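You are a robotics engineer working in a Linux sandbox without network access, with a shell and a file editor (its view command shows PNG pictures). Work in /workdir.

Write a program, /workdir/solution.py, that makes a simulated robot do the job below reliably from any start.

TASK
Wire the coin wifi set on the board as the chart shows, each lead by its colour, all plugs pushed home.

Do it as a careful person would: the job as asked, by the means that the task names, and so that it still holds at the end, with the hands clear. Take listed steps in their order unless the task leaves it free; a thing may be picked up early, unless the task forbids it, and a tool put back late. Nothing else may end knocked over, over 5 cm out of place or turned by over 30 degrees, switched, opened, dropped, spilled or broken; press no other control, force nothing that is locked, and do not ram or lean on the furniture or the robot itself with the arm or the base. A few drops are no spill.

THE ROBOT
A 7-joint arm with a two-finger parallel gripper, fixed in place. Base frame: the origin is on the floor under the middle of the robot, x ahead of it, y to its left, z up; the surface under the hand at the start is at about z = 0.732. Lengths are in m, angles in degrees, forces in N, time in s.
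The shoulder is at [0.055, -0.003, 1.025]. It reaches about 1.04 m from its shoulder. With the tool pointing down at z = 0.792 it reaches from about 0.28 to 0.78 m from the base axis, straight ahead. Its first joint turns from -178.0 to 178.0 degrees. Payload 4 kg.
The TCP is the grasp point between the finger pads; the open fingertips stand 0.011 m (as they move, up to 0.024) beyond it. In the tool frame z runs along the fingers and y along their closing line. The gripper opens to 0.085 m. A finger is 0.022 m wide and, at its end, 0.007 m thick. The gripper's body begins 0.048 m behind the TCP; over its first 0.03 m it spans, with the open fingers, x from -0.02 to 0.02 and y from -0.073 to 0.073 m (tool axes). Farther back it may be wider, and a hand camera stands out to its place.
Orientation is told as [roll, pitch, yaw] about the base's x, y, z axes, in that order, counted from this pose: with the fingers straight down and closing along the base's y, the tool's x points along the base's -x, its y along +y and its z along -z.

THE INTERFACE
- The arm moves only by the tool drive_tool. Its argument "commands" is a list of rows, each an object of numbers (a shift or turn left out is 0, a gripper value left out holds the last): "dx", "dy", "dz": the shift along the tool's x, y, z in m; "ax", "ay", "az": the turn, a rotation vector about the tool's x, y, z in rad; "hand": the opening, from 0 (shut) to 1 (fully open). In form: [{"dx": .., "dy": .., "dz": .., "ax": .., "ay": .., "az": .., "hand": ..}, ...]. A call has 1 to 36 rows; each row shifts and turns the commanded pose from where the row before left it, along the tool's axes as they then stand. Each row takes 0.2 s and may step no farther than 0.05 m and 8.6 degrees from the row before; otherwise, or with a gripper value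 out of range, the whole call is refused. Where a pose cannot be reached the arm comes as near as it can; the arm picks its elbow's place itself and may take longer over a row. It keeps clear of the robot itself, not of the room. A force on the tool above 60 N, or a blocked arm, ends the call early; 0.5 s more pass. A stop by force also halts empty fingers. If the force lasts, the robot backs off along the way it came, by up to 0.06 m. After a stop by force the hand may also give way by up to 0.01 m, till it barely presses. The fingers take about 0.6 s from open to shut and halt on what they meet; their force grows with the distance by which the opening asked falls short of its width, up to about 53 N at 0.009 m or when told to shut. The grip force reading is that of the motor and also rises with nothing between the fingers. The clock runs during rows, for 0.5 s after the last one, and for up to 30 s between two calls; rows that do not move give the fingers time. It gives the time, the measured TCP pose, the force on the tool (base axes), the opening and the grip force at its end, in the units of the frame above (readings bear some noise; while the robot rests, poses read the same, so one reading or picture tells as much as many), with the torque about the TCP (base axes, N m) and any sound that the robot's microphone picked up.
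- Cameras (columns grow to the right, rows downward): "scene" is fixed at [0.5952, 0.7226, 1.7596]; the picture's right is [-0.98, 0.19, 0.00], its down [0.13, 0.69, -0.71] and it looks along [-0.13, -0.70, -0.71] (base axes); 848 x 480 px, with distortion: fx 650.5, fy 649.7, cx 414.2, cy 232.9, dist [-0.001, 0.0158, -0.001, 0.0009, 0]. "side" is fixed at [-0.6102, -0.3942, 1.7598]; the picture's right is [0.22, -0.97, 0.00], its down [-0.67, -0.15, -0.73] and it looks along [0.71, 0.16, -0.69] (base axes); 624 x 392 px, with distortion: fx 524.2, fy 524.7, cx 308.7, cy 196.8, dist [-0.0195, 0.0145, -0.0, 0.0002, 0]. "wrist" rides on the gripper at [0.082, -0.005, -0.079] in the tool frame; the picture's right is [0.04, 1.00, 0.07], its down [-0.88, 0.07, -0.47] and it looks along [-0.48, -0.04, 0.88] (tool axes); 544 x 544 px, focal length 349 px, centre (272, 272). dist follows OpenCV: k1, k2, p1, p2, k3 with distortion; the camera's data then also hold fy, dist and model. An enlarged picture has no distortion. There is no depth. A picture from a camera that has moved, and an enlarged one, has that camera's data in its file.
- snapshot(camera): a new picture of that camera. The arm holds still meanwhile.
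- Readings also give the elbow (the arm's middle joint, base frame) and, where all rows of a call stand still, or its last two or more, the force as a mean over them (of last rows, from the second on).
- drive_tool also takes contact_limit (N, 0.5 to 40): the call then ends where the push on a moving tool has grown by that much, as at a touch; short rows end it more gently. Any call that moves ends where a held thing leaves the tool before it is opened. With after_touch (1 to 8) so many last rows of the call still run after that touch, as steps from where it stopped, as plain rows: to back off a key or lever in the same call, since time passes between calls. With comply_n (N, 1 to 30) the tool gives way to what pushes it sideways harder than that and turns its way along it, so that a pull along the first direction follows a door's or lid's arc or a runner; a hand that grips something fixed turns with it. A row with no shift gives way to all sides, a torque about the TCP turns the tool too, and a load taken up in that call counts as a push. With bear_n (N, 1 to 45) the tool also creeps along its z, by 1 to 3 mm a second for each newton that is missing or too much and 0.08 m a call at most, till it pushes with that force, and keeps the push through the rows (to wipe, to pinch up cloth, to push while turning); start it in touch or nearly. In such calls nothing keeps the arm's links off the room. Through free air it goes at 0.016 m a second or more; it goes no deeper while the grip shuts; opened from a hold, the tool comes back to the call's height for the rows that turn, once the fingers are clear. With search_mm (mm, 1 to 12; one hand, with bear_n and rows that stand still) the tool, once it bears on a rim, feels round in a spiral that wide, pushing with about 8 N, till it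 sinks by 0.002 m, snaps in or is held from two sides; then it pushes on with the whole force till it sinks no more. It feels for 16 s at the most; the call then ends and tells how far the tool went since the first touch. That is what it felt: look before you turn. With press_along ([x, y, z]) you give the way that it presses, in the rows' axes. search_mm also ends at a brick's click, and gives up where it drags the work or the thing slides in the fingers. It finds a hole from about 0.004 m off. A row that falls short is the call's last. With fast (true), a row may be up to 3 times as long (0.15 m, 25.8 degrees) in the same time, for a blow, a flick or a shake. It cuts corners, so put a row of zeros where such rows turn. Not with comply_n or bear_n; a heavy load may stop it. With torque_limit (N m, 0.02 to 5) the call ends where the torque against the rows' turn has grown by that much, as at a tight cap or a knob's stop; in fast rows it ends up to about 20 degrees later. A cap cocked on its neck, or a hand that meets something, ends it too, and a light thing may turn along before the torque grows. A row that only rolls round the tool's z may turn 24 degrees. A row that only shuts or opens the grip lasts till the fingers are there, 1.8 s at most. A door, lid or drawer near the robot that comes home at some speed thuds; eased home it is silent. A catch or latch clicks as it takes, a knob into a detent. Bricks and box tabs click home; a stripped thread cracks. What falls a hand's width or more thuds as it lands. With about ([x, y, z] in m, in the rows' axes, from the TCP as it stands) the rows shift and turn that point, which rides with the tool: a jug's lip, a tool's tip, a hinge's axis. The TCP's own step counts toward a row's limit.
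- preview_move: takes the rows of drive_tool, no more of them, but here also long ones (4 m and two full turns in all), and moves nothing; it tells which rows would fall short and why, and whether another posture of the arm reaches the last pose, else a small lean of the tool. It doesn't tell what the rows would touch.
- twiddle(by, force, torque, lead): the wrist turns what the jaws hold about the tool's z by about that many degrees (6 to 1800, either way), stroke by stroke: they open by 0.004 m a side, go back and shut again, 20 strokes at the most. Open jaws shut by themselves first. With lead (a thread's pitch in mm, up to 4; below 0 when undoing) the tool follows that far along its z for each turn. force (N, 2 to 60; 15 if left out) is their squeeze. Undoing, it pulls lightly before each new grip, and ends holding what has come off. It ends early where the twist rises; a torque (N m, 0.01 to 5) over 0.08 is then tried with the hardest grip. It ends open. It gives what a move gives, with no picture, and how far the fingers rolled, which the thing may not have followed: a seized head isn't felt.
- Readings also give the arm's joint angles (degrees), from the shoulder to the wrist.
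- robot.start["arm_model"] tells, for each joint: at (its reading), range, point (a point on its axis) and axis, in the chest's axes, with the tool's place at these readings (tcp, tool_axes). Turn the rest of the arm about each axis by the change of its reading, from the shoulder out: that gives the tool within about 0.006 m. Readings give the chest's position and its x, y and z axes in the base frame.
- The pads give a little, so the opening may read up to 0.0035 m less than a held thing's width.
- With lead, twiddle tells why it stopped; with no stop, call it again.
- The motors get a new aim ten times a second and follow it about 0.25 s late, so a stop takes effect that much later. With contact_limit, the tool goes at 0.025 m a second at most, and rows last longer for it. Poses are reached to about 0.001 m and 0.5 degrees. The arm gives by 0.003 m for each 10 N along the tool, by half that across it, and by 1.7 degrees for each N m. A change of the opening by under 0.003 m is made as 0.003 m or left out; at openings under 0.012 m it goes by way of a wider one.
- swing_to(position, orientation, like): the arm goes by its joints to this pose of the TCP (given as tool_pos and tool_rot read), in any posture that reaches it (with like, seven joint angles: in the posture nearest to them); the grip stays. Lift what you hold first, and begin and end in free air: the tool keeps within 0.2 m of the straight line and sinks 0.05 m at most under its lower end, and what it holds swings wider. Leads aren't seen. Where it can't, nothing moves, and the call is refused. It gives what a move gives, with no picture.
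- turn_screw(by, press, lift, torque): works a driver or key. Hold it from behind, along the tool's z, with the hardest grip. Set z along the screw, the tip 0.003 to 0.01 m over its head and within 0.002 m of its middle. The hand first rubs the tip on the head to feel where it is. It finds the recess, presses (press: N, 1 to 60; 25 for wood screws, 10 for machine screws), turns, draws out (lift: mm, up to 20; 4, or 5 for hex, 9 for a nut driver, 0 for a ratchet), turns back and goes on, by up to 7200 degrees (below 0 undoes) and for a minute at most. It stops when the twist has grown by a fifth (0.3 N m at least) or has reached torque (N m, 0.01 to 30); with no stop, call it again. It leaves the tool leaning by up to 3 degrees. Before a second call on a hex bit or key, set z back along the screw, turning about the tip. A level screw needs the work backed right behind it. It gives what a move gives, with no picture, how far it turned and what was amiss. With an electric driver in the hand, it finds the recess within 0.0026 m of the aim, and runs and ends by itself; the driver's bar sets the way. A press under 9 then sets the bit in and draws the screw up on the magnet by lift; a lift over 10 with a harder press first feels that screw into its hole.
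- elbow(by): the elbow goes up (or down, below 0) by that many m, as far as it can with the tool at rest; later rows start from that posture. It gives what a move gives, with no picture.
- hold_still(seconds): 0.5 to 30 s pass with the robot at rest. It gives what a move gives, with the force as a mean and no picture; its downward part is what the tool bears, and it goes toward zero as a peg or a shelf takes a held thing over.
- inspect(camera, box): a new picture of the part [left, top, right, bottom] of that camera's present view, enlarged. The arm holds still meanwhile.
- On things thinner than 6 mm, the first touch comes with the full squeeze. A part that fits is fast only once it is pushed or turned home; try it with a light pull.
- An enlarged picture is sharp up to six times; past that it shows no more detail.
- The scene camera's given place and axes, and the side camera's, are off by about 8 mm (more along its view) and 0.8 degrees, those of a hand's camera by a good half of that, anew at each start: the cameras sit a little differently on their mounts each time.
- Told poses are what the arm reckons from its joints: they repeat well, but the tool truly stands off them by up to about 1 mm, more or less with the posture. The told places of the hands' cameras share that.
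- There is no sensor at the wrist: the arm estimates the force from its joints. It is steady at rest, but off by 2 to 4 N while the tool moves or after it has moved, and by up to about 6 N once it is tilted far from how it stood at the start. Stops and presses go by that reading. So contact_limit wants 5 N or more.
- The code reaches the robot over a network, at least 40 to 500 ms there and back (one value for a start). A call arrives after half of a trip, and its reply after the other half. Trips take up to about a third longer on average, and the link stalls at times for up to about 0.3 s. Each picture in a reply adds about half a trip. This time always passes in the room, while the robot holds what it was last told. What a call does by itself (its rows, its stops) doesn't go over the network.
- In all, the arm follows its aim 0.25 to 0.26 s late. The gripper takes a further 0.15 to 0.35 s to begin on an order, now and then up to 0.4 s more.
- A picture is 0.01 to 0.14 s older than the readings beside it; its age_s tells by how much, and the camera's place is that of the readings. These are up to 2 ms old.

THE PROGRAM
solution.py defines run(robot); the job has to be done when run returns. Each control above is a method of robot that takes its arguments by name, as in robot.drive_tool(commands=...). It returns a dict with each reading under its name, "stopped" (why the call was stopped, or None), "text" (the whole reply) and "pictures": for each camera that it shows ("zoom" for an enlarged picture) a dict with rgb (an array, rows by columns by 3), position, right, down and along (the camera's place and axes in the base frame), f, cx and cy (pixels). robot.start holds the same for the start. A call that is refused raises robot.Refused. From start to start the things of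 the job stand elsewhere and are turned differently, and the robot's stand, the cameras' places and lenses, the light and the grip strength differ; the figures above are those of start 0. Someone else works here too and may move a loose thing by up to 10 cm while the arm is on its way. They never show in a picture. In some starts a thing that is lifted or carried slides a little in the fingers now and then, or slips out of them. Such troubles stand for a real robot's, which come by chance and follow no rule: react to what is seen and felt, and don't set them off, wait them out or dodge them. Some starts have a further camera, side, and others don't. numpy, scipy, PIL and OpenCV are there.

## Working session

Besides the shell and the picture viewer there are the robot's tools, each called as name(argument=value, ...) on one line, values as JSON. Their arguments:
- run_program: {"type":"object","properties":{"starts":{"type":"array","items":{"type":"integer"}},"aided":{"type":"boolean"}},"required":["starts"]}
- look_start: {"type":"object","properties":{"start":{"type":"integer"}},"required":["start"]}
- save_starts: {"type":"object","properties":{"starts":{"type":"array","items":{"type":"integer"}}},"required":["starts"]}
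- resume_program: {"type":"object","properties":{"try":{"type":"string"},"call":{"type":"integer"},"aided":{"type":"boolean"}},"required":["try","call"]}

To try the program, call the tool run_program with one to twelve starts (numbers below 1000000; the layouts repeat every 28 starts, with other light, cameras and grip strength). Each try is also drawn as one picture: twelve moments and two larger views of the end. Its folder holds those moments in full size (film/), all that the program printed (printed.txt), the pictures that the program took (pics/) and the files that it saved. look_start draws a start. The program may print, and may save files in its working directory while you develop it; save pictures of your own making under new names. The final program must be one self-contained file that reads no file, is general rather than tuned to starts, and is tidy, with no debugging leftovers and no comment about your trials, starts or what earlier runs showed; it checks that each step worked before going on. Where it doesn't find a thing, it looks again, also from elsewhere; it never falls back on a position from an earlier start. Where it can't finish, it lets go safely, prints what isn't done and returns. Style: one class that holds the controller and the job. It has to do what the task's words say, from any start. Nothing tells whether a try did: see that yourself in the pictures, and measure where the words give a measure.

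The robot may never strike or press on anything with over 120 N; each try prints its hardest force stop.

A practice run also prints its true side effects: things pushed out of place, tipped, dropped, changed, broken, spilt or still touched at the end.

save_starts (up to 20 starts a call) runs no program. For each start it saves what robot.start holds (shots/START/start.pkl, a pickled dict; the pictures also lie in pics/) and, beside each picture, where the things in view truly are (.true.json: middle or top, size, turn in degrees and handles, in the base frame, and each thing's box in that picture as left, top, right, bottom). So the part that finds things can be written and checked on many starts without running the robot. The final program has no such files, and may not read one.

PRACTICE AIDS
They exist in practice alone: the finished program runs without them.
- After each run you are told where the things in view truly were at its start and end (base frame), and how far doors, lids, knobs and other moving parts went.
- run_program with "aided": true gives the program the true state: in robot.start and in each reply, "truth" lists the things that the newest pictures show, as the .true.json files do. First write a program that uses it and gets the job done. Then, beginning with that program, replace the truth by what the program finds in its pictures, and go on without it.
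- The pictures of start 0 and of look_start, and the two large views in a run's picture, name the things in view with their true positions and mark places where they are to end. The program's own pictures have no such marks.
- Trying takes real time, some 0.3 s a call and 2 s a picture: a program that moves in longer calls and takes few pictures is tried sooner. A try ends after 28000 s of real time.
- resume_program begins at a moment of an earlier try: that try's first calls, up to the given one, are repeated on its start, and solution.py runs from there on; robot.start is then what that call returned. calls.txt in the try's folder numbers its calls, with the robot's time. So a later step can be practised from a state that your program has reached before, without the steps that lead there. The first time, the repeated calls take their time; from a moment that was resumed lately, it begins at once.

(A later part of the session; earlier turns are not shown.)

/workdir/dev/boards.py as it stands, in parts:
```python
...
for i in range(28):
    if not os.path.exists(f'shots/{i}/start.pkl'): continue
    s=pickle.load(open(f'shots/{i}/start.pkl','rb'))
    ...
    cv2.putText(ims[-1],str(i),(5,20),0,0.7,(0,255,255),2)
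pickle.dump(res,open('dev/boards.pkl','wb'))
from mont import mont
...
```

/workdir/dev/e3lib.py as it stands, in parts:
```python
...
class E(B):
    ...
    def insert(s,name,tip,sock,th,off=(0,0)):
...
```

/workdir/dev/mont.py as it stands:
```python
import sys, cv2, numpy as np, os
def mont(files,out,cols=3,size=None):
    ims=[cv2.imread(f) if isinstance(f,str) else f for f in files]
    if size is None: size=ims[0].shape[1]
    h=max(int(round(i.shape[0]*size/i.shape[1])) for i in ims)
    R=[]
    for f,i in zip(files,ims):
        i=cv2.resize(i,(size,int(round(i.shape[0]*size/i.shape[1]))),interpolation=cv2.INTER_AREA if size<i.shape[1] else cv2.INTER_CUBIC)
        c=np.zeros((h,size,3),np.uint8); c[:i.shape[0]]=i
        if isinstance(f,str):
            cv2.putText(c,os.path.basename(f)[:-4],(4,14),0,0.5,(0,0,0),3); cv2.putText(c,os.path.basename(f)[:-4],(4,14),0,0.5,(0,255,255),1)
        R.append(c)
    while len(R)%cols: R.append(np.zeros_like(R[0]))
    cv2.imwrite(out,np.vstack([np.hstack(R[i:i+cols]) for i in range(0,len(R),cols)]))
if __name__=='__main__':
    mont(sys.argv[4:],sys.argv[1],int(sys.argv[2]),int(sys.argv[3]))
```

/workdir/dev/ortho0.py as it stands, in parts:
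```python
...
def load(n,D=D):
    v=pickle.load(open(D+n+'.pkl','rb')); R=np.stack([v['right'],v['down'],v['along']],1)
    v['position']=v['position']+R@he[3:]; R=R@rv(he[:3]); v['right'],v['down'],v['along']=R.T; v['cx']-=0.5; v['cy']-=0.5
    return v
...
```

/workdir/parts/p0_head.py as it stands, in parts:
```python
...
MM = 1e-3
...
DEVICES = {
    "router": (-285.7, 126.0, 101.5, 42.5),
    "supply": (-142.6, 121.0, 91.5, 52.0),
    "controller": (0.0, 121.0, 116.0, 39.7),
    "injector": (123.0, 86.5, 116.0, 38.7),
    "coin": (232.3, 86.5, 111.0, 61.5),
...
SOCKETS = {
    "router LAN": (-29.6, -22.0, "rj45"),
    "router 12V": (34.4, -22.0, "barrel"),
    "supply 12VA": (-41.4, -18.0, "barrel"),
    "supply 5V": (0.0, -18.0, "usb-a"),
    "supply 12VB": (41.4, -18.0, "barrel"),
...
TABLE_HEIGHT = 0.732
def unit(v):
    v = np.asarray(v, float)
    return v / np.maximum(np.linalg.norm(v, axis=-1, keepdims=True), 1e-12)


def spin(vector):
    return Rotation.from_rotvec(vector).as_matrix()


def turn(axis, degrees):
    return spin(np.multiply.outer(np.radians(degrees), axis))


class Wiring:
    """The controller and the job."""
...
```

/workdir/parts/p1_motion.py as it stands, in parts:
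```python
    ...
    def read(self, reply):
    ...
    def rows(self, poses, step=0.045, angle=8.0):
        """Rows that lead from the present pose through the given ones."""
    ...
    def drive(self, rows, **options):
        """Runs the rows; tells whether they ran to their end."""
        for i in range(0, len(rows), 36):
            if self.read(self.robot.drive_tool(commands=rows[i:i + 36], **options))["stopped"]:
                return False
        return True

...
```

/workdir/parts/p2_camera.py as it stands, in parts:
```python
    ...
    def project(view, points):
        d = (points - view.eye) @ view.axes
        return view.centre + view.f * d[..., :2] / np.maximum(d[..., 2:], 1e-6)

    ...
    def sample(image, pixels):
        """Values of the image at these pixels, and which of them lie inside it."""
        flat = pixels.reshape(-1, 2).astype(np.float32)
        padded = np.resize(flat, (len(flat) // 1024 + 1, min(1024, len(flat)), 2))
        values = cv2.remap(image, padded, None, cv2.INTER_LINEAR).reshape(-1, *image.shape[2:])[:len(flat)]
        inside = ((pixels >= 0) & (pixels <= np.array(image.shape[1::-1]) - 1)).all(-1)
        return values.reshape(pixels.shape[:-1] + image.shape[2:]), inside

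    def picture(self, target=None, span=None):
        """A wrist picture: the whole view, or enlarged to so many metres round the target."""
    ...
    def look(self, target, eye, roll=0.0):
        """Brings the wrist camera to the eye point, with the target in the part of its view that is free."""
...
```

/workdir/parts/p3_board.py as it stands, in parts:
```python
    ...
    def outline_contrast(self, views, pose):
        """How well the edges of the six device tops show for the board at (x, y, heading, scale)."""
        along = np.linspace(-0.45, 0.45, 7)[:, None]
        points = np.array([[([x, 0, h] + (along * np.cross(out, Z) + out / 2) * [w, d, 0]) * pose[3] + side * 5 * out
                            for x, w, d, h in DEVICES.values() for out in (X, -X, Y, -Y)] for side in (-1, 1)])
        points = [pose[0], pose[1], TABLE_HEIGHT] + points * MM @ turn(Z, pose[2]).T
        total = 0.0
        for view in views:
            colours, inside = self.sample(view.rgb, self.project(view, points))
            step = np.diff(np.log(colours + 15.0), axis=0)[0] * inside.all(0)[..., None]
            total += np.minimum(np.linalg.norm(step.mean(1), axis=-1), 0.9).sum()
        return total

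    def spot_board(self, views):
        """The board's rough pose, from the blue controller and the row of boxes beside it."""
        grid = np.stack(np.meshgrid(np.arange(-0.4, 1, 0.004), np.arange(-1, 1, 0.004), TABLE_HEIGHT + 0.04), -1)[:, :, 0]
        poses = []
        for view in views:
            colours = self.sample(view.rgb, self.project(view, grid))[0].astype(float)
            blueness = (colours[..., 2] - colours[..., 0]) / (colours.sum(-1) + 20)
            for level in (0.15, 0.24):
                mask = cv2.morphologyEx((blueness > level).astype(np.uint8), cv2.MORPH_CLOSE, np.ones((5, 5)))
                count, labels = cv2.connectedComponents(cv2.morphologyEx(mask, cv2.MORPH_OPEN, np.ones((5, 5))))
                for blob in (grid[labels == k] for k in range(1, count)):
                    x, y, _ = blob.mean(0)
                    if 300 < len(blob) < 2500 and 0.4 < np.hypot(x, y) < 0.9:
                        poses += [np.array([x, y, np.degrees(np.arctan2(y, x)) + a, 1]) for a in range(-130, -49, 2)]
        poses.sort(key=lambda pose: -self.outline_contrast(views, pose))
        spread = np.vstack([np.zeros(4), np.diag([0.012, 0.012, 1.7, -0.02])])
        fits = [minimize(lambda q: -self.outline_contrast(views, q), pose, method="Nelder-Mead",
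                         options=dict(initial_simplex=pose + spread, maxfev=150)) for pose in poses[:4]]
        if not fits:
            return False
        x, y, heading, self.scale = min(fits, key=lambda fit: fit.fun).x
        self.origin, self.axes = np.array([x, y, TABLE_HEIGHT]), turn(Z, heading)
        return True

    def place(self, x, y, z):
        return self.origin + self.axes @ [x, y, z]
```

View /workdir/pics/a.png

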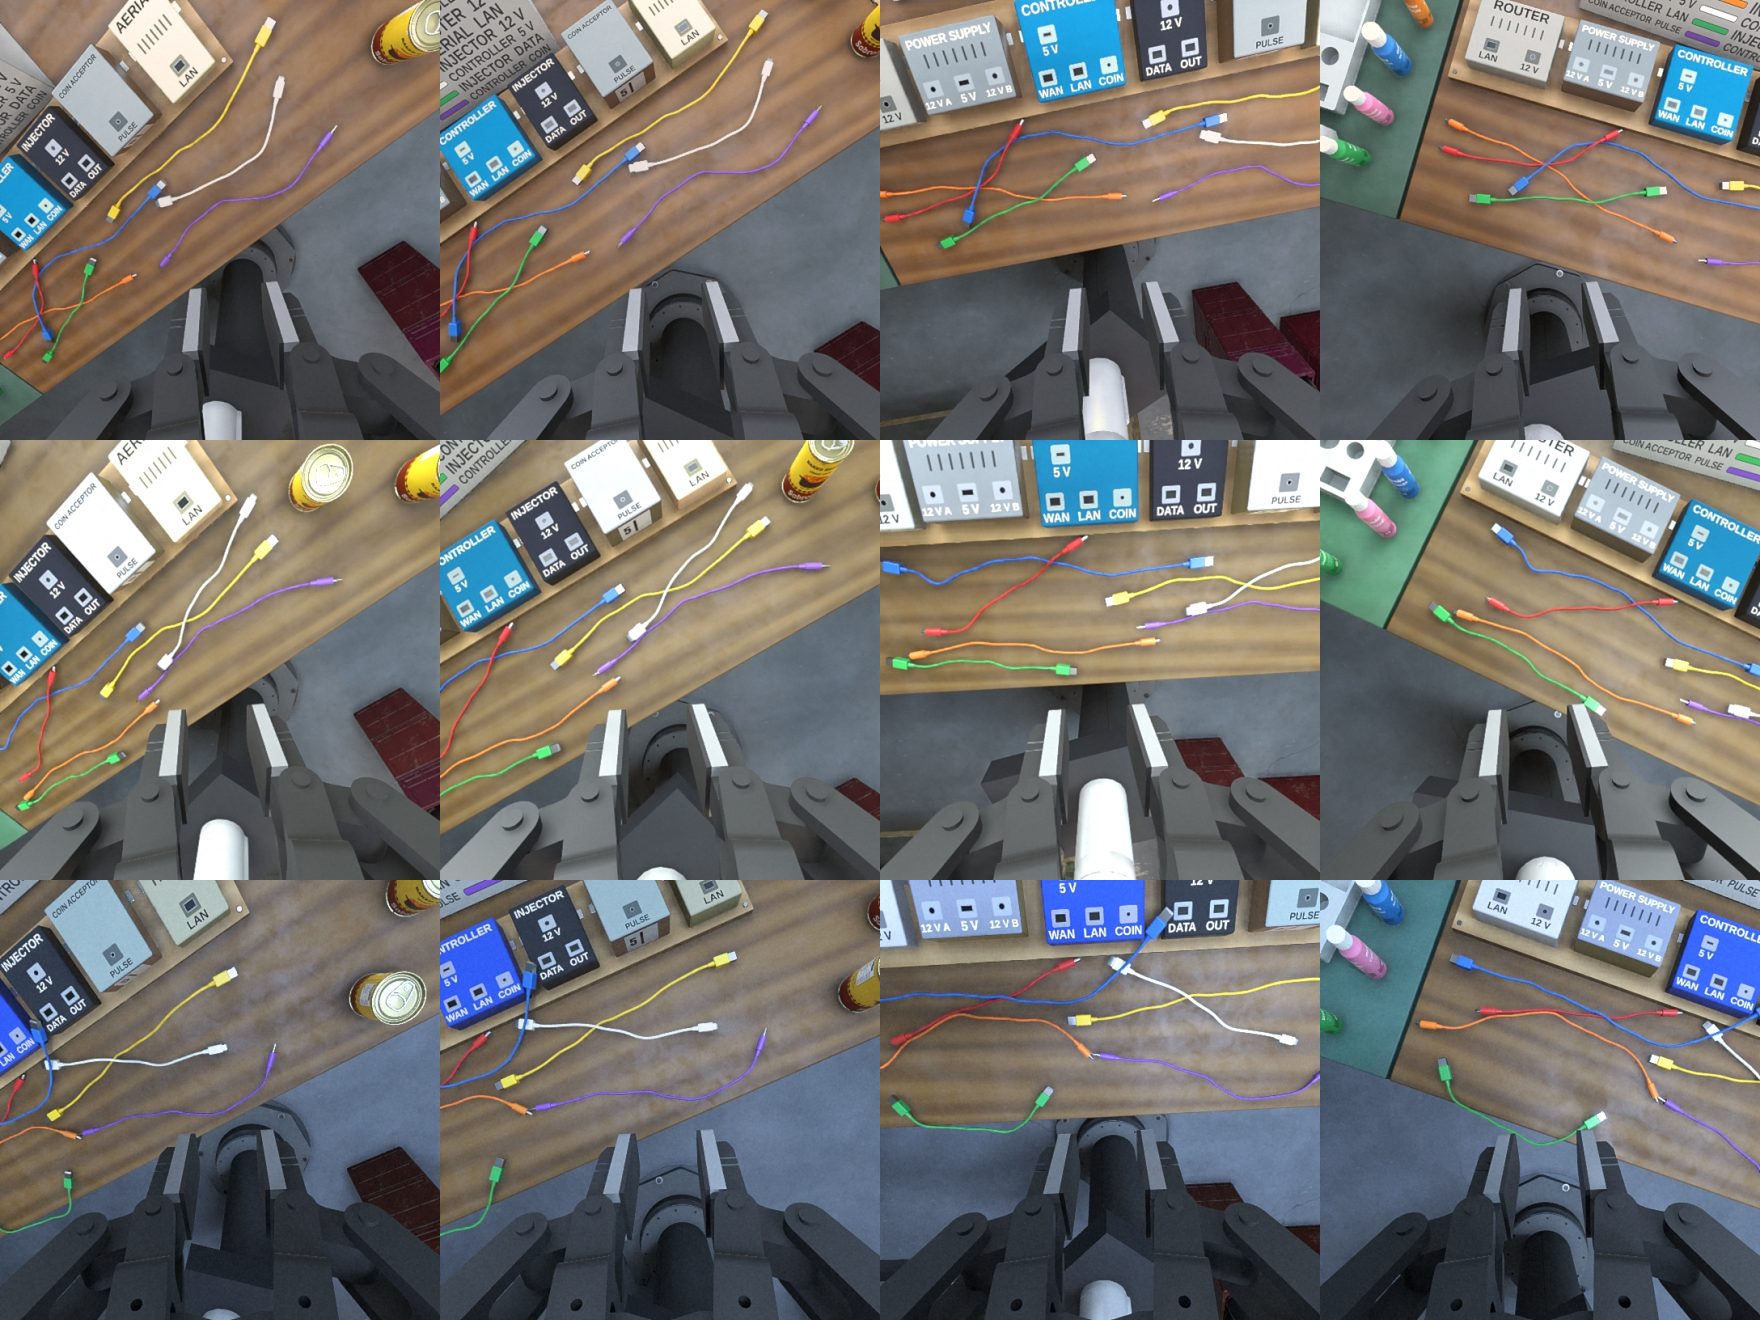

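```bash
cd /workdir && cat >> parts/p3_board.py <<'E'

    def fit_mount(self, views):
        """Finds how the wrist camera truly sits, so that rays to the same feature meet, and corrects the views."""
        sift = cv2.SIFT_create(700, enable_precise_upscale=True)
        features = [sift.detectAndCompute(cv2.cvtColor(view.rgb, cv2.COLOR_RGB2GRAY), None) for view in views]
        index, sights = [], []
        for i, j in itertools.combinations(range(len(views)), 2):
            if 0.03 < np.linalg.norm(views[i].eye - views[j].eye) < 0.33 and min(len(features[k][0]) for k in (i, j)) > 2:
                for best, second in cv2.BFMatcher().knnMatch(features[i][1], features[j][1], k=2):
                    if best.distance < 0.7 * second.distance:
                        index.append((i, j))
                        sights.append([self.rays(views[k], features[k][0][n].pt) @ views[k].axes
                                       for k, n in ((i, best.queryIdx), (j, best.trainIdx))])
        index, sights = np.array(index), np.array(sights)
        axes, eyes = np.array([view.axes for view in views]), np.array([view.eye for view in views])

        def meet(mount):
            rays = ((axes @ spin(mount[:3]))[index] @ sights[..., None])[..., 0]
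            starts = (eyes + axes @ mount[3:])[index]
            normal, base = np.cross(rays[:, 0], rays[:, 1]), starts[:, 1] - starts[:, 0]
            depth = (np.cross(base, rays[:, 1]) * normal).sum(1) / (normal ** 2).sum(1)
            return (base * unit(normal)).sum(1) / MM, starts[:, 0, 2] + depth * rays[:, 0, 2]

        gap, height = meet(self.mount)
        keep = (abs(gap) < 15) & (abs(height - TABLE_HEIGHT - 0.05) < 0.1)
        index, sights = index[keep], sights[keep]
        for softness in (1.5, 0.25):
            self.mount = least_squares(lambda m: meet(m)[0], self.mount, loss="cauchy", f_scale=softness, x_scale=MM).x
        for view in views:
            view.eye, view.axes = view.eye + view.axes @ self.mount[3:], view.axes @ spin(self.mount[:3])

    def plan_view(self, view, middle, half, pitch):
        """The picture redrawn as seen from above on the level of a point, in the board's axes."""
        x, y = (np.arange(-round(h / pitch), round(h / pitch) + 1) * pitch for h in half)
        points = middle + x[None, :, None] * self.axes[:, 0] + y[:, None, None] * self.axes[:, 1]
        return np.sqrt(self.sample(view.rgb, self.project(view, points))[0].astype(np.float32))

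    @staticmethod
    def box_contrast(image, half_x, half_y, cap):
        """For every pixel, how sharply a box of this size round it stands out on all four sides."""
        total = 0
        for axis, reach, length in ((1, half_x, half_y), (0, half_y, half_x)):
            size = 2 * int(0.75 * length) + 1
            slope = cv2.blur(np.gradient(image, axis=axis), (1, size) if axis else (size, 1))
            edge = np.log1p(np.linalg.norm(slope, axis=-1) / cap)
            total = total + np.roll(edge, round(reach), axis) + np.roll(edge, -round(reach), axis)
        return total

    def fit_device(self, name, views):
        """The middle of a device's top."""
        x, w, d, h = np.array(DEVICES[name]) * MM
        middle = self.place(x * self.scale, 0, h)

        def agreement(rise):
            tops = [self.plan_view(view, middle + rise * Z, (w / 2 - 0.012, d / 2 - 0.012), 0.6 * MM).sum(-1) for view in views]
            return np.corrcoef([(top - cv2.GaussianBlur(top, (0, 0), 8)).ravel() for top in tops]).sum()

        for span, step in ((0.02, 0.002), (0.0018, 0.0002)):
            middle = middle + max(np.arange(-span, span + step / 2, step), key=agreement) * Z
        image = np.mean([self.plan_view(view, middle, (w / 2 + 0.025, d / 2 + 0.025), MM) for view in views], 0)
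        image = cv2.GaussianBlur(image, (0, 0), 0.8)
        bezels = self.box_contrast(image, 11, 9.5, 0.1)
        best = (-1, None)
        for scale in np.arange(0.94, 1.05, 0.015):
            score = self.box_contrast(image, scale * w / MM / 2, scale * d / MM / 2, 0.1)
            for socket, (sx, sy, _) in SOCKETS.items():
                if socket.startswith(name):
                    score = score + np.roll(bezels, (-round(sy * scale), -round(sx * scale)), (0, 1))
            row, column = np.array(score.shape) // 2
            _, peak, _, where = cv2.minMaxLoc(score[row - 20:row + 21, column - 20:column + 21])
            best = max(best, (peak, where, scale))
        self.note = best
        return middle + self.axes[:, :2] @ (np.array(best[1]) - 20) * MM

    def fit_bezel(self, middle, views, reach):
        """The middle of a socket's frame near this point, and how clearly it shows."""
        pitch = 0.2 * MM
        image = np.mean([self.plan_view(view, middle, (0.014 + reach, 0.013 + reach), pitch) for view in views], 0)
        image = cv2.GaussianBlur(image, (0, 0), 1.5)
        score = np.max([self.box_contrast(image, k, k - 7.5, 0.03) for k in range(52, 58)], 0)
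        (row, column), n = np.array(score.shape) // 2, round(reach / pitch)
        _, peak, _, where = cv2.minMaxLoc(score[row - n:row + n + 1, column - n:column + n + 1])
        return middle + self.axes[:, :2] @ (np.array(where) - n) * pitch, peak
E
cat > dev/off.py <<'E'
import sys,os,glob,pickle,time,types
sys.path.insert(0,'/workdir/dev')
import numpy as np,cv2
from mont import mont
np.set_printoptions(suppress=True,linewidth=200,precision=3)
src=''.join(open(f).read() for f in sorted(glob.glob('/workdir/parts/p*.py')))
open('/workdir/dev/main.py','w').write(src)
from main import *
def make(start):
    r=types.SimpleNamespace(start=start); return Wiring(r)
E
cat > dev/o_cal.py <<'E'
from off import *
ims=[]
for i in (1,2,12,15,20):
    D=pickle.load(open(f'runs/007_start{i}/data.pkl','rb')); w=make(D['start']); w.origin,w.axes,w.scale=D['board']
    t=time.time(); w.fit_mount([v for n,v in D['cal']]); print(i,'mount',np.degrees(w.mount[:3]),w.mount[3:]*1000,time.time()-t,'f',w.focal)
    tz=np.median([t['foot_top_z'][0] for t in D['truth'] if 'plug' in t['name']]); t=time.time()
    M={}
    for n in DEVICES:
        M[n]=w.fit_device(n,[v for k,v in D['cal'] if k==n]); print('  ',n,(M[n]-w.origin)@w.axes*1000,((M[n][2]-tz)*1000-DEVICES[n][3]).round(1),w.note)
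    A=np.array([[1,DEVICES[n][0]*MM] for n in DEVICES]); c=np.linalg.lstsq(A,np.array([M[n][:2] for n in DEVICES]),rcond=None)[0]
    w.origin=np.r_[c[0],tz]; w.scale=np.linalg.norm(c[1]); w.axes=turn(Z,np.degrees(np.arctan2(c[1,1],c[1,0]))); print('scale',w.scale)
    for s,(sx,sy,kind) in SOCKETS.items():
        n=s.split()[0]; vs=[v for k,v in D['cal'] if k==n]; g=M[n]+w.axes@[sx,sy,0]*MM*w.scale
        P,sc=w.fit_bezel(g,vs,0.004); each=np.array([w.fit_bezel(g,[v],0.004)[0] for v in vs])
        print('     ',s.ljust(16),((P-w.place((DEVICES[n][0]+sx)*MM*w.scale,sy*MM*w.scale,0))@w.axes*1000).round(1),round(sc,1),(((each-P)@w.axes)[:,:2]*1000).round(1).ravel()) if i in(1,12,15) else 0
        ims.append((np.mean([w.plan_view(v,P,(.016,.016),.0003) for v in vs],0)**2).astype(np.uint8)[::-1,:,::-1].copy()); ims[-1][53,53]=(0,0,255)
    print(time.time()-t)
mont(ims,'pics/a.png',14)
E
python3 dev/o_cal.py
```

```text
1 mount [-0.237  0.151 -0.453] [ 0.899 -2.12  -1.566] 2.915370464324951 f 350.3
   router [-289.431   -6.      36.9  ] -1.6 (32.472740173339844, (11, 14), np.float64(0.955))
   supply [-146.97   -3.     46.2 ] -1.8 (35.18372344970703, (13, 17), np.float64(0.955))
   controller [-4.   0.  34.3] -1.4 (62.80500411987305, (16, 20), np.float64(0.97))
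   injector [118.732   1.     34.1  ] -0.6 (50.57452392578125, (18, 21), np.float64(0.985))
   coin [228.016   2.     55.3  ] -2.2 (24.005691528320312, (20, 22), np.float64(0.97))
   aerial [333.963   2.     40.   ] -2.0 (23.257076263427734, (22, 22), np.float64(0.985))
scale 0.9994871397909463
      router LAN       [ 1.2  2.  40.9] 14.1 [-0.   0.2  0.   0.   0.2 -0.2]
      router 12V       [-1.2  1.8 40.9] 14.2 [-0.   0.2 -0.2  0.2 -0.  -0.2]
      supply 12VA      [ 1.3  1.5 50.2] 11.1 [ 0.   0.   0.   0.   0.  -0.4]
      supply 5V        [-0.3  1.3 50.2] 11.1 [ 0.   0.2  0.   0.2 -0.  -0.2]
      supply 12VB      [-1.9  1.3 50.2] 11.1 [ 0.   0.  -0.   0.2 -0.  -0.4]
      controller WAN   [ 1.3  2.2 38.3] 16.0 [ 0.   0.   0.   0.  -0.  -0.2]
      controller LAN   [-0.3  2.  38.3] 16.1 [ 0.   0.2  0.   0.  -0.  -0.2]
      controller COIN  [-1.9  2.  38.3] 16.2 [ 0.   0.2  0.2 -0.  -0.  -0.2]
      controller 5V    [ 0.9  0.2 38.3] 16.1 [ 0.   0.2  0.2  0.  -0.  -0.2]
      injector DATA    [ 0.5  1.6 38.1] 17.6 [ 0.2  0.2  0.   0.  -0.  -0.2]
      injector OUT     [-1.1  1.6 38.1] 17.6 [ 0.   0.  -0.  -0.2 -0.  -0.2]
      injector 12V     [-0.1 -0.2 38.1] 17.6 [ 0.   0.   0.   0.  -0.2 -0.2]
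      coin PULSE       [-0.6  1.  59.3] 14.5 [ 0.   0.  -0.   0.2  0.2 -0.2]
      aerial LAN       [-0.5  0.6 44. ] 14.4 [ 0.   0.  -0.   0.2 -0.  -0.2]
2.0640928745269775
2 mount [-0.404  0.557  0.267] [1.57  5.493 2.304] 2.5657479763031006 f 358.5
   router [-279.363  -11.      36.9  ] -2.6 (36.12899398803711, (24, 9), np.float64(0.97))
   supply [-137.434    7.      47.2  ] -1.8 (34.0059814453125, (24, 27), np.float64(0.955))
   controller [ 5.   7.  35.3] -1.4 (58.268898010253906, (25, 27), np.float64(0.955))
   injector [127.994   5.     35.9  ] 0.2 (49.94397735595703, (26, 25), np.float64(0.97))
   coin [236.4   5.   56.1] -2.4 (22.793903350830078, (26, 25), np.float64(0.955))
   aerial [342.434   5.     41.6  ] -1.4 (24.299144744873047, (27, 25), np.float64(0.97))
scale 0.9969873212854917
2.0283150672912598
12 mount [-0.241 -0.338  0.193] [-2.705  2.564  2.632] 2.5907866954803467 f 356.2
   router [-293.959    0.      37.1  ] -0.9 (36.3752326965332, (10, 20), np.float64(1.0))
   supply [-151.731    0.      46.6  ] -0.9 (37.6885986328125, (10, 20), np.float64(1.0))
   controller [-10.   -0.   34.7] -0.5 (66.19670104980469, (10, 20), np.float64(1.0))
   injector [113.25  -1.    34.5 ] 0.3 (53.307125091552734, (11, 19), np.float64(1.0150000000000001))
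   coin [222.884  -1.     57.3  ] 0.3 (25.00402069091797, (12, 19), np.float64(1.0150000000000001))
   aerial [328.139  -1.     41.2  ] -0.3 (21.654788970947266, (12, 19), np.float64(1.0150000000000001))
scale 0.9977175211119209
      router LAN       [-0.6 -0.2 41.6] 13.8 [-0.2  0.   0.6  0.   0.   0.2]
      router 12V       [-0.4 -0.2 41.6] 13.8 [-0.2 -0.   0.6 -0.  -0.   0.2]
      supply 12VA      [-0.5 -0.1 51.1] 10.6 [-0.2 -0.   0.4  0.2 -0.2 -0. ]
      supply 5V        [-0.5 -0.1 51.1] 10.5 [ 0.   0.   0.6  0.2 -0.   0.2]
      supply 12VB      [-0.3 -0.1 51.1] 10.4 [-0.2 -0.   0.6  0.2 -0.2  0.2]
      controller WAN   [-0.9  0.2 39.2] 16.0 [0.  0.  0.2 0.  0.  0.2]
      controller LAN   [-0.7  0.2 39.2] 16.0 [-0.2 -0.   0.2 -0.   0.   0.2]
      controller COIN  [-0.5  0.4 39.2] 16.1 [-0.2 -0.2 -0.  -0.2  0.   0. ]
      controller 5V    [-0.9  0.4 39.2] 16.0 [ 0.   0.   0.2  0.  -0.   0.2]
      injector DATA    [-0.3  0.1 39. ] 17.5 [-0.2 -0.2  0.   0.   0.   0.2]
      injector OUT     [-0.3  0.1 39. ] 17.5 [ 0.  -0.2  0.2  0.   0.   0.2]
      injector 12V     [-0.3  0.3 39. ] 17.6 [-0.  -0.2  0.   0.   0.   0.2]
      coin PULSE       [-0.1 -0.1 61.8] 14.1 [ 0.2  0.   0.2 -0.2 -0.   0.4]
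      aerial LAN       [ 0.  -0.3 45.7] 12.0 [-0.  -0.2 -0.  -0.2 -0.2  0.4]
2.0522687435150146
15 mount [ 0.049 -0.047 -0.452] [-3.822 -0.072  7.678] 2.4159107208251953 f 392.7
   router [-288.38    3.     35.7 ] 0.7 (34.90076446533203, (19, 23), np.float64(1.0))
   supply [-145.438    2.      45.4  ] 0.9 (36.259788513183594, (18, 22), np.float64(1.0150000000000001))
   controller [-4.   2.  32.5] 0.3 (62.11370849609375, (16, 22), np.float64(1.0150000000000001))
   injector [118.723   1.     32.7  ] 1.5 (54.72500228881836, (15, 21), np.float64(1.0150000000000001))
   coin [228.666   1.     55.1  ] 1.1 (25.26480484008789, (15, 21), np.float64(1.0150000000000001))
   aerial [334.189  -0.     39.6  ] 1.1 (23.96440887451172, (14, 20), np.float64(1.0150000000000001))
scale 0.9977851073337555
      router LAN       [-0.2 -0.3 43.2] 13.7 [-0.   0.2  0.8  0.   0.   0. ]
      router 12V       [ 0.2 -0.3 43.2] 13.9 [-0.   0.2  0.4  0.  -0.2  0. ]
      supply 12VA      [-0.1 -0.3 52.9] 10.7 [-0.2  0.2  0.4 -0.  -0.2  0. ]
      supply 5V        [-0.1 -0.3 52.9] 10.7 [ 0.   0.2  0.4 -0.  -0.2  0. ]
      supply 12VB      [ 0.3 -0.3 52.9] 10.1 [-0.2  0.2  0.2 -0.  -1.   0.2]
      controller WAN   [-0.7  0.1 40. ] 15.5 [ 0.  -0.2  0.  -0.2 -0.2  0. ]
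      controller LAN   [-0.5  0.1 40. ] 15.6 [ 0.2 -0.2  0.2 -0.2  0.   0. ]
      controller COIN  [-0.1  0.1 40. ] 15.7 [-0.  -0.2 -0.  -0.2 -0.2  0. ]
      controller 5V    [-0.5  0.3 40. ] 15.6 [ 0.   0.  -0.  -0.2 -0.2  0.2]
      injector DATA    [-0.1 -0.4 40.2] 17.7 [0.  0.  0.  0.  0.  0.2]
      injector OUT     [ 0.1 -0.4 40.2] 17.7 [0.  0.  0.  0.  0.  0.2]
      injector 12V     [ 0.1  0.  40.2] 17.7 [ 0.   0.   0.  -0.2  0.   0. ]
      coin PULSE       [-0.  -0.5 62.6] 13.9 [ 0.   0.   0.2 -0.2 -0.2  0.4]
      aerial LAN       [ 0.  -0.8 47.1] 13.9 [ 0.2 -0.   0.2 -0.2  0.   0.6]
2.093897819519043
20 mount [-0.077 -0.208  0.325] [ 0.53   0.661 -4.096] 2.342820882797241 f 383.4
   router [-285.553   -4.      33.5  ] -2.0 (33.79378128051758, (10, 16), np.float64(0.955))
   supply [-142.535   14.      43.   ] -2.0 (32.50215530395508, (15, 34), np.float64(0.94))
   controller [-1.  17.  31.7] -1.0 (56.562076568603516, (19, 37), np.float64(0.955))
   injector [121.632  18.     31.7  ] -0.0 (49.47086715698242, (23, 38), np.float64(0.97))
   coin [231.05  20.    52.1 ] -2.4 (24.005714416503906, (27, 40), np.float64(0.955))
   aerial [337.189  20.     37.8  ] -1.2 (22.493026733398438, (31, 40), np.float64(0.97))
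scale 0.9981444073016258
2.0460476875305176
```

```bash
cd /workdir && python3 - <<'E'
import re
p='parts/p3_board.py'; s=open(p).read()
s=s.replace('''[([x, 0, h] + (along * np.cross(out, Z) + out / 2) * [w, d, 0]) * pose[3] + side * 5 * out''','''[[x, 0, h] + (along * np.cross(out, Z) + out / 2) * [w, d, 0] * pose[3] + side * 4 * out''')
a=s.index('    def fit_device'); b=s.index('    def fit_bezel')
s=s[:a]+'''    def top_level(self, name, views):
        """The height at which the pictures of a device's top agree."""
        x, w, d, h = np.array(DEVICES[name]) * MM

        def agreement(level):
            middle = np.r_[self.place(x, 0, 0)[:2], level]
            tops = [self.plan_view(view, middle, (w / 2 - 0.008, d / 2 - 0.008), 0.6 * MM).sum(-1) for view in views]
            return np.corrcoef([(top - cv2.GaussianBlur(top, (0, 0), 8)).ravel() for top in tops]).sum()

        level = TABLE_HEIGHT + h
        for span, step in ((0.02, 0.002), (0.0018, 0.0002)):
            level = max(level + np.arange(-span, span + step / 2, step), key=agreement)
        return level

'''+s[b:]+'''
    def fit_board(self, close):
        """Places the board and every socket from the enlarged pictures of each device."""
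        tops = {name: self.top_level(name, views) for name, views in close.items()}
        owners = [socket.split()[0] for socket in SOCKETS]

        def layout(pose):
            flat = [[DEVICES[name][0] + pose[3] * x, pose[3] * y, 0] for name, (x, y, _) in zip(owners, SOCKETS.values())]
            return np.array(flat) * MM @ turn(Z, pose[2]).T + [[pose[0], pose[1], tops[name]] for name in owners]

        pose = np.r_[self.origin[:2], np.degrees(np.arctan2(self.axes[1, 0], self.axes[0, 0])), 0.985]
        for reach in (7 * MM, 2 * MM):
            found = np.array([self.fit_bezel(point, close[name], reach)[0] for point, name in zip(layout(pose), owners)])
            pose = least_squares(lambda q: (layout(q) - found).ravel() / MM, pose, loss="soft_l1", f_scale=0.3,
                                 x_scale=[MM, MM, 0.2, 0.02]).x
            self.axes, self.scale = turn(Z, pose[2]), pose[3]
        agree = np.linalg.norm(found - layout(pose), axis=1) < MM
        self.origin = np.r_[pose[:2], np.median([tops[name] - DEVICES[name][3] * MM * self.scale for name in DEVICES])]
        self.sockets = dict(zip(SOCKETS, np.where(agree[:, None], found, layout(pose))))
        self.note = (found - layout(pose)) @ self.axes
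        return agree.sum() >= 10

    def find_board(self):
        """Finds the board, calibrates the wrist camera on it and measures the sockets."""
        views = [self.view(picture) for picture in self.robot.start["pictures"].values()]
        self.drive([dict(hand=0.3)])
        for heading in (None, -25, 15, -65):
            if heading is None and self.spot_board(views):
                target = self.origin
            else:
                target = turn(Z, heading or 0) @ [0.65, 0, TABLE_HEIGHT]
            self.look(target, target * [0.72, 0.72, 1] + 0.58 * Z)
            views.append(self.picture())
            if not self.spot_board(views):
                continue
            self.mount, wide, close = np.zeros(6), [], {name: [] for name in DEVICES}
            for k, pair in enumerate(zip(list(DEVICES)[::2], list(DEVICES)[1::2])):
                x = np.mean([DEVICES[name][0] for name in pair]) * MM
                for side, back in ((-1, 0.03), (0, 0.14), (1, 0.03)):
                    self.look(self.place(x, 0, 0.045), self.place(x + 0.11 * side, -back, 0.33), 30 * side * (-1) ** k)
                    wide.append(self.picture())
                    for name in pair:
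                        close[name].append(self.picture(self.place(DEVICES[name][0] * MM, 0, 0.045), 0.17))
            self.fit_mount(wide + sum(close.values(), []))
            if self.spot_board(wide) and self.fit_board(close):
                return True
            views = wide[1::3]
        return False
'''
s=s.replace('''                    if 300 < len(blob) < 2500 and 0.4 < np.hypot(x, y) < 0.9:
''','''                    new = all(np.hypot(x - pose[0], y - pose[1]) > 0.004 for pose in poses)
                    if new and 300 < len(blob) < 2500 and 0.4 < np.hypot(x, y) < 0.9:
''')
open(p,'w').write(s)
p='parts/p0_head.py'; s=open(p).read()
s=s.replace('"router": (-285.7','"router": (-284.7').replace('"supply": (-142.6','"supply": (-142.0').replace('(123.0, 86.5, 116.0, 38.7)','(123.0, 86.5, 116.0, 39.7)').replace('(232.3,','(232.1,').replace('(338.2,','(337.9,')
open(p,'w').write(s)
E
cat > dev/o_cal.py <<'E'
from off import *
ims=[]
for i in (1,2,12,15,20):
    D=pickle.load(open(f'runs/007_start{i}/data.pkl','rb')); w=make(D['start']); w.origin,w.axes,w.scale=D['board']
    t=time.time(); w.fit_mount([v for n,v in D['cal']]); w.spot_board([v for n,v in D['cal'] if n is None]); o=w.origin; A=w.axes
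    tz=np.median([t['foot_top_z'][0] for t in D['truth'] if 'plug' in t['name']])
    ok=w.fit_board({n:[v for k,v in D['cal'] if k==n] for n in DEVICES})
    print(i,ok,(w.origin-o)@A*1000,w.scale,(w.origin[2]-tz)*1000,time.time()-t); print((w.note[:,:2].T*1000).round(1))
    for v in D['sur']+[v for t,vs in D['close'] for v in vs]: v.eye,v.axes=v.eye+v.axes@w.mount[3:],v.axes@spin(w.mount[:3])
    del D['cal']; w.robot=None; w.reply=None; D['state']=w.__dict__; pickle.dump(D,open(f'dev/d{i}.pkl','wb'))
    if i in (1,12,20): ims+=[vs[0].rgb[:,:,::-1].copy() for t,vs in D['close']]
mont(ims,'pics/a.png',8,220)
E
python3 dev/o_cal.py
```

```text
1 True [ 1.281  0.867 -3.896] 0.960980000121824 0.10372199499308898 5.867371320724487
[[-0.2 -0.4 -0.4 -0.4 -0.4  0.2  0.2  0.2  0.2  0.2  0.2  0.2 -0.   0.2]
 [-0.2 -0.2 -0.2 -0.2 -0.2  0.2  0.2  0.2  0.2  0.   0.   0.1 -0.2 -0.3]]
2 True [ 0.843  1.633 -2.494] 0.9540803034093955 0.5059427815168327 6.140260457992554
[[ 0.2  0.2  0.2  0.2  0.2  0.   0.  -0.   0.  -0.2 -0.2 -0.2 -0.4 -0.2]
 [-0.1  0.  -0.2 -0.2 -0.2  0.2  0.2  0.2  0.2 -0.  -0.  -0.   0.1 -0.3]]
12 True [ 0.06   1.336 -5.267] 1.001678552601524 -0.7666385382806284 6.2621660232543945
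[[-0.3 -0.3 -0.1 -0.1 -0.1 -0.1 -0.1 -0.1 -0.1  0.1  0.1  0.1  0.3  0.1]
 [-0.3 -0.1 -0.1 -0.1 -0.1  0.3  0.4  0.4  0.3 -0.  -0.  -0.  -0.2 -0.2]]
15 True [-1.624  2.27  -6.86 ] 1.0033806431171826 0.6402646127130485 6.1703574657440186
[[-0.  -0.2  0.2 -0.   0.  -0.  -0.   0.  -0.  -0.   0.  -0.  -0.  -0. ]
 [-0.2 -0.2 -0.2  0.   0.   0.2  0.2  0.4  0.2  0.   0.   0.  -0.2 -0.4]]
20 False [ 0.015  5.094 -7.622] 0.9800486547558372 -0.6223840830360539 6.345471620559692
[[ 0.5 -0.6  0.9 -0.3 -0.5  1.3  0.1 -0.1  0.6  0.5 -0.9 -0.6 -0.1 -0.1]
 [-0.7 -0.   0.4  0.8  1.1 -2.  -1.9  0.9  0.9 -1.6 -1.   1.7 -2.7  0.5]]
```

View /workdir/pics/a.png

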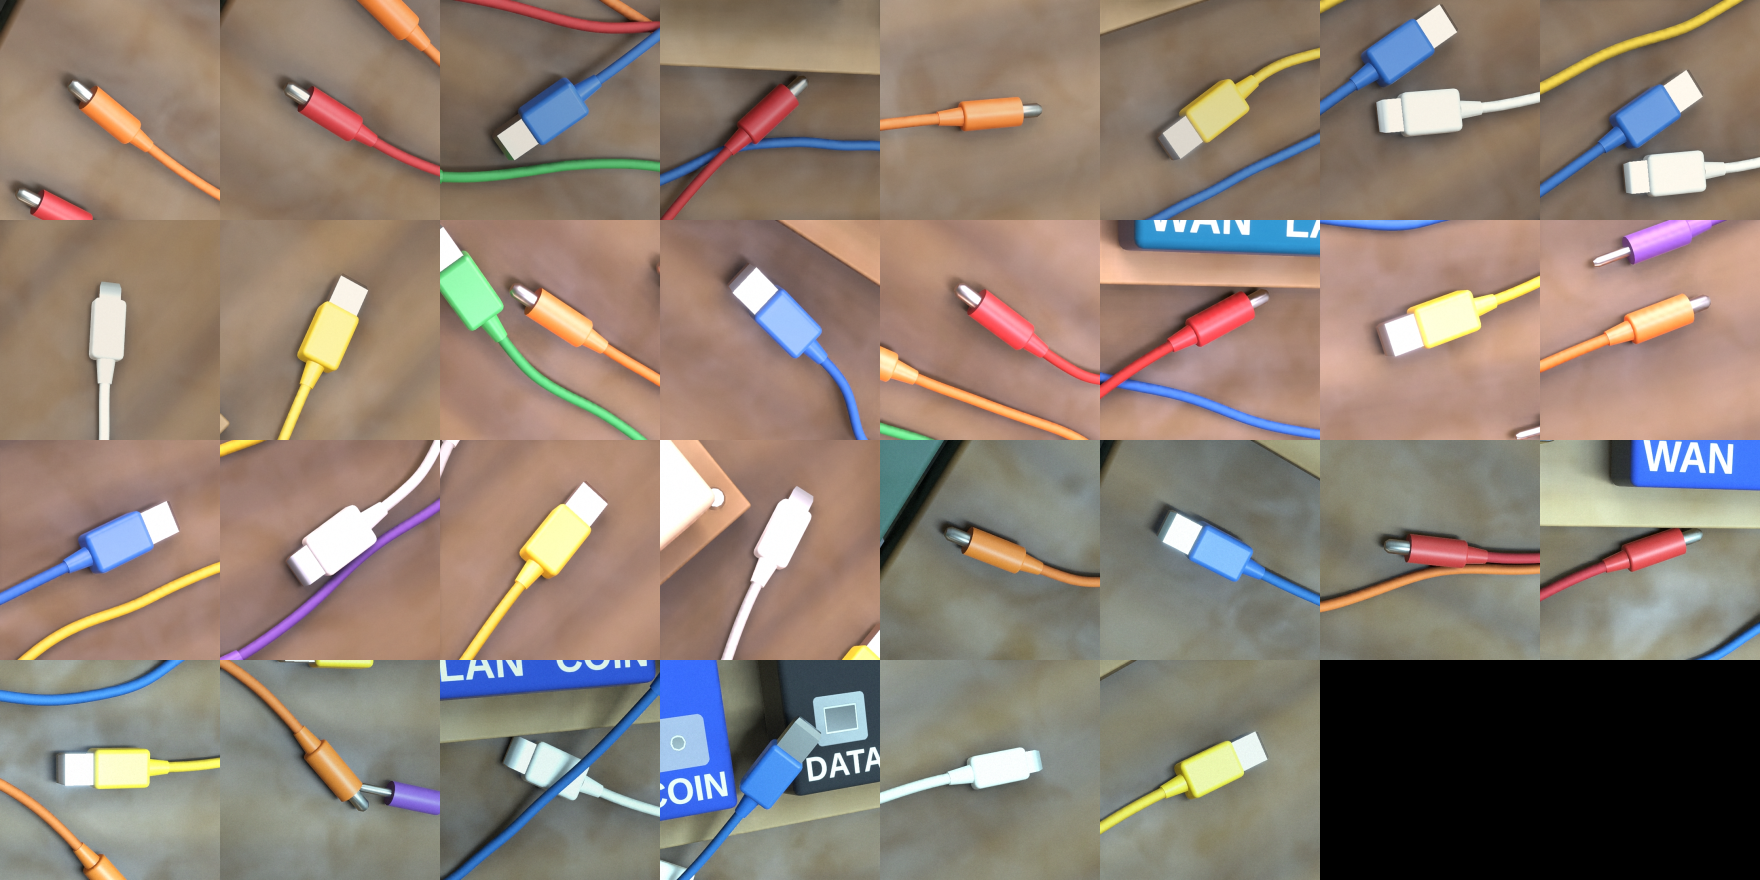

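```bash
cd /workdir && python3 - <<'E'
p='parts/p3_board.py'; s=open(p).read()
a=s.index('    def fit_bezel'); b=s.index('    def find_board')
s=s[:a]+'''    def bezel_map(self, middle, views, reach, pitch):
        """How clearly a socket's frame shows at each place round this point."""
        image = np.mean([self.plan_view(view, middle, (0.013 + reach, 0.012 + reach), pitch) for view in views], 0)
        half = np.array(BEZEL) * MM * self.scale / pitch / 2
        score = self.box_contrast(cv2.GaussianBlur(image, (0, 0), 1.5), *half, 0.03)
        (row, column), n = np.array(score.shape) // 2, round(reach / pitch)
        return score[row - n:row + n + 1, column - n:column + n + 1]

    def fit_bezel(self, middle, views, reach):
        score = self.bezel_map(middle, views, reach, 0.2 * MM)
        _, peak, _, where = cv2.minMaxLoc(score)
        return middle + self.axes[:, :2] @ (np.array(where) - len(score) // 2) * 0.2 * MM, peak

    def fit_board(self, close):
        """Places the board and every socket from the enlarged pictures of each device."""
        tops = {name: self.top_level(name, views) for name, views in close.items()}
        owners = [socket.split()[0] for socket in SOCKETS]
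        middles = np.array([[DEVICES[name][0], 0, 0] for name in owners]) * MM
        offsets = np.array([[x, y, 0] for x, y, _ in SOCKETS.values()]) * MM

        def layout(change):
            """The sockets for a board that is shifted along x and y, turned and sized."""
            local = middles + change[..., None, 3:] * offsets
            local = local + change[..., None, 2:3] * np.cross(Z, local) + change[..., None, :3] * [1, 1, 0]
            return self.origin * [1, 1, 0] + local @ self.axes.T + np.outer([tops[name] for name in owners], Z)

        self.scale, steps = 0.985, np.arange(-0.015, 0.0151, 0.001)
        rough = layout(np.array([0, 0, 0, self.scale]))
        changes = np.array(list(itertools.product(steps, steps, 2 * steps, np.arange(0.94, 1.05, 0.02))))
        pixels = (layout(changes) - rough) @ self.axes[:, :2] / (0.6 * MM) + 40
        best = changes[np.argmax(sum(self.sample(self.bezel_map(rough[k], close[name], 0.024, 0.6 * MM), pixels[:, k])[0]
                                     for k, name in enumerate(owners)))]
        self.scale = best[3]
        found = np.array([self.fit_bezel(point, close[name], 2 * MM)[0] for point, name in zip(layout(best), owners)])
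        best = least_squares(lambda q: (layout(q) - found).ravel() / MM, best, loss="soft_l1", f_scale=0.3).x
        agree = np.linalg.norm(found - layout(best), axis=1) < MM
        self.sockets = dict(zip(SOCKETS, np.where(agree[:, None], found, layout(best))))
        self.note = (found - layout(best)) @ self.axes
        table = np.median([tops[name] - DEVICES[name][3] * MM * best[3] for name in DEVICES])
        self.origin, self.axes, self.scale = np.r_[self.place(*best[:3])[:2], table], self.axes @ spin(best[2] * Z), best[3]
        return agree.sum() >= 10

'''+s[b:]
open(p,'w').write(s)
p='parts/p0_head.py'; s=open(p).read()
s=s.replace('-32.0,','-31.7,').replace('16.3,','16.6,').replace('-33.3,','-33.6,').replace('LINKS =','BEZEL = (22.0, 19.0)\nLINKS =')
open(p,'w').write(s)
E
python3 dev/o_cal.py
```

```text
1 True [ 1.246  0.808 -3.905] 0.9611955637700154 0.09486232905242531 6.2181761264801025
[[-0.2 -0.3 -0.4 -0.4 -0.5  0.2  0.2  0.3  0.2  0.2  0.1  0.1 -0.   0.2]
 [-0.1 -0.  -0.  -0.  -0.2  0.   0.   0.  -0.   0.1  0.1  0.2 -0.1 -0.1]]
2 True [ 0.828  1.566 -2.493] 0.9540627341553317 0.5069398366849276 6.3210649490356445
[[ 0.2  0.4  0.1  0.2  0.2  0.1  0.1 -0.   0.  -0.2 -0.3 -0.2 -0.3 -0.3]
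 [ 0.   0.2 -0.1  0.1  0.  -0.1  0.   0.  -0.  -0.1 -0.1  0.   0.   0.1]]
12 True [ 0.061  1.311 -5.265] 1.0016398464081175 -0.7651019024023098 6.228988409042358
[[-0.2 -0.1 -0.  -0.1 -0.1 -0.  -0.1  0.1 -0.   0.2  0.1 -0.1  0.3  0.1]
 [-0.1  0.1  0.  -0.  -0.  -0.  -0.1  0.1  0.1  0.1  0.1 -0.  -0.2 -0. ]]
15 True [-1.629  2.213 -6.835] 1.0028673826589536 0.6645161693645818 5.927221059799194
[[-0.1 -0.1  0.2  0.   0.1 -0.  -0.2 -0.1 -0.1  0.1 -0.   0.   0.   0. ]
 [-0.1 -0.1 -0.  -0.  -0.   0.1  0.1  0.1  0.1  0.1  0.1 -0.  -0.2 -0.2]]
20 True [-0.362  6.535 -6.194] 0.9504652826640753 0.8064566971978104 6.4397361278533936
[[-0.1 -0.1 -0.  -0.  -0.   0.2  0.2  0.2  0.1 -0.  -0.  -0.  -0.  -0. ]
 [-0.1  0.1 -0.1  0.1  0.1 -0.  -0.  -0.   0.  -0.1 -0.1  0.  -0.1  0.1]]
```

```bash
cd /workdir && sed -i 's/self.scale, steps = 0.985,/self.scale, steps = 0.975,/; s/np.arange(0.94, 1.05, 0.02)/np.arange(0.93, 1.04, 0.02)/' parts/p3_board.py && cat > dev/o_hue.py <<'E'
from off import *
import json
B=pickle.load(open('dev/boards.pkl','rb')); rows=[]
for i in B:
    s=pickle.load(open(f'shots/{i}/start.pkl','rb')); w=make(s); v=w.view(s['pictures']['wrist']); o,u,_=B[i]; n=np.cross(Z,u)
    px=np.stack(np.meshgrid(np.arange(544),np.arange(544)),-1); r=w.rays(v,px); P=v.eye+r*((o[2]-v.eye[2])/r[...,2:]); U=(P-o)@u; N=(P-o)@n
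    m=(abs(U)<0.4)&(N<-0.11)&(N>-0.27)&(px[...,1]<340)
    hsv=cv2.cvtColor(v.rgb.astype(np.float32),cv2.COLOR_RGB2HSV); ch=hsv[...,1]*hsv[...,2]
    H,_,_=np.histogram2d(ch[m],(hsv[...,0][m]+40)%360,[np.arange(0,221,2),np.arange(0,361,1.25)])
    im=cv2.applyColorMap((np.clip(np.log1p(H[::-1])/np.log(40),0,1)**.6*255).astype(np.uint8),cv2.COLORMAP_HOT)
    for h in (-30,12,39,80,175,245,310): im[:,int(((h+40)%360)/1.25)]=(120,60,0)
    cv2.putText(im,str(i),(250,14),0,0.5,(0,255,255),1); im[0]=255; rows.append(im)
mont(rows,'pics/a.png',6)
E
python3 dev/o_hue.py
```

```text
(no output)
```

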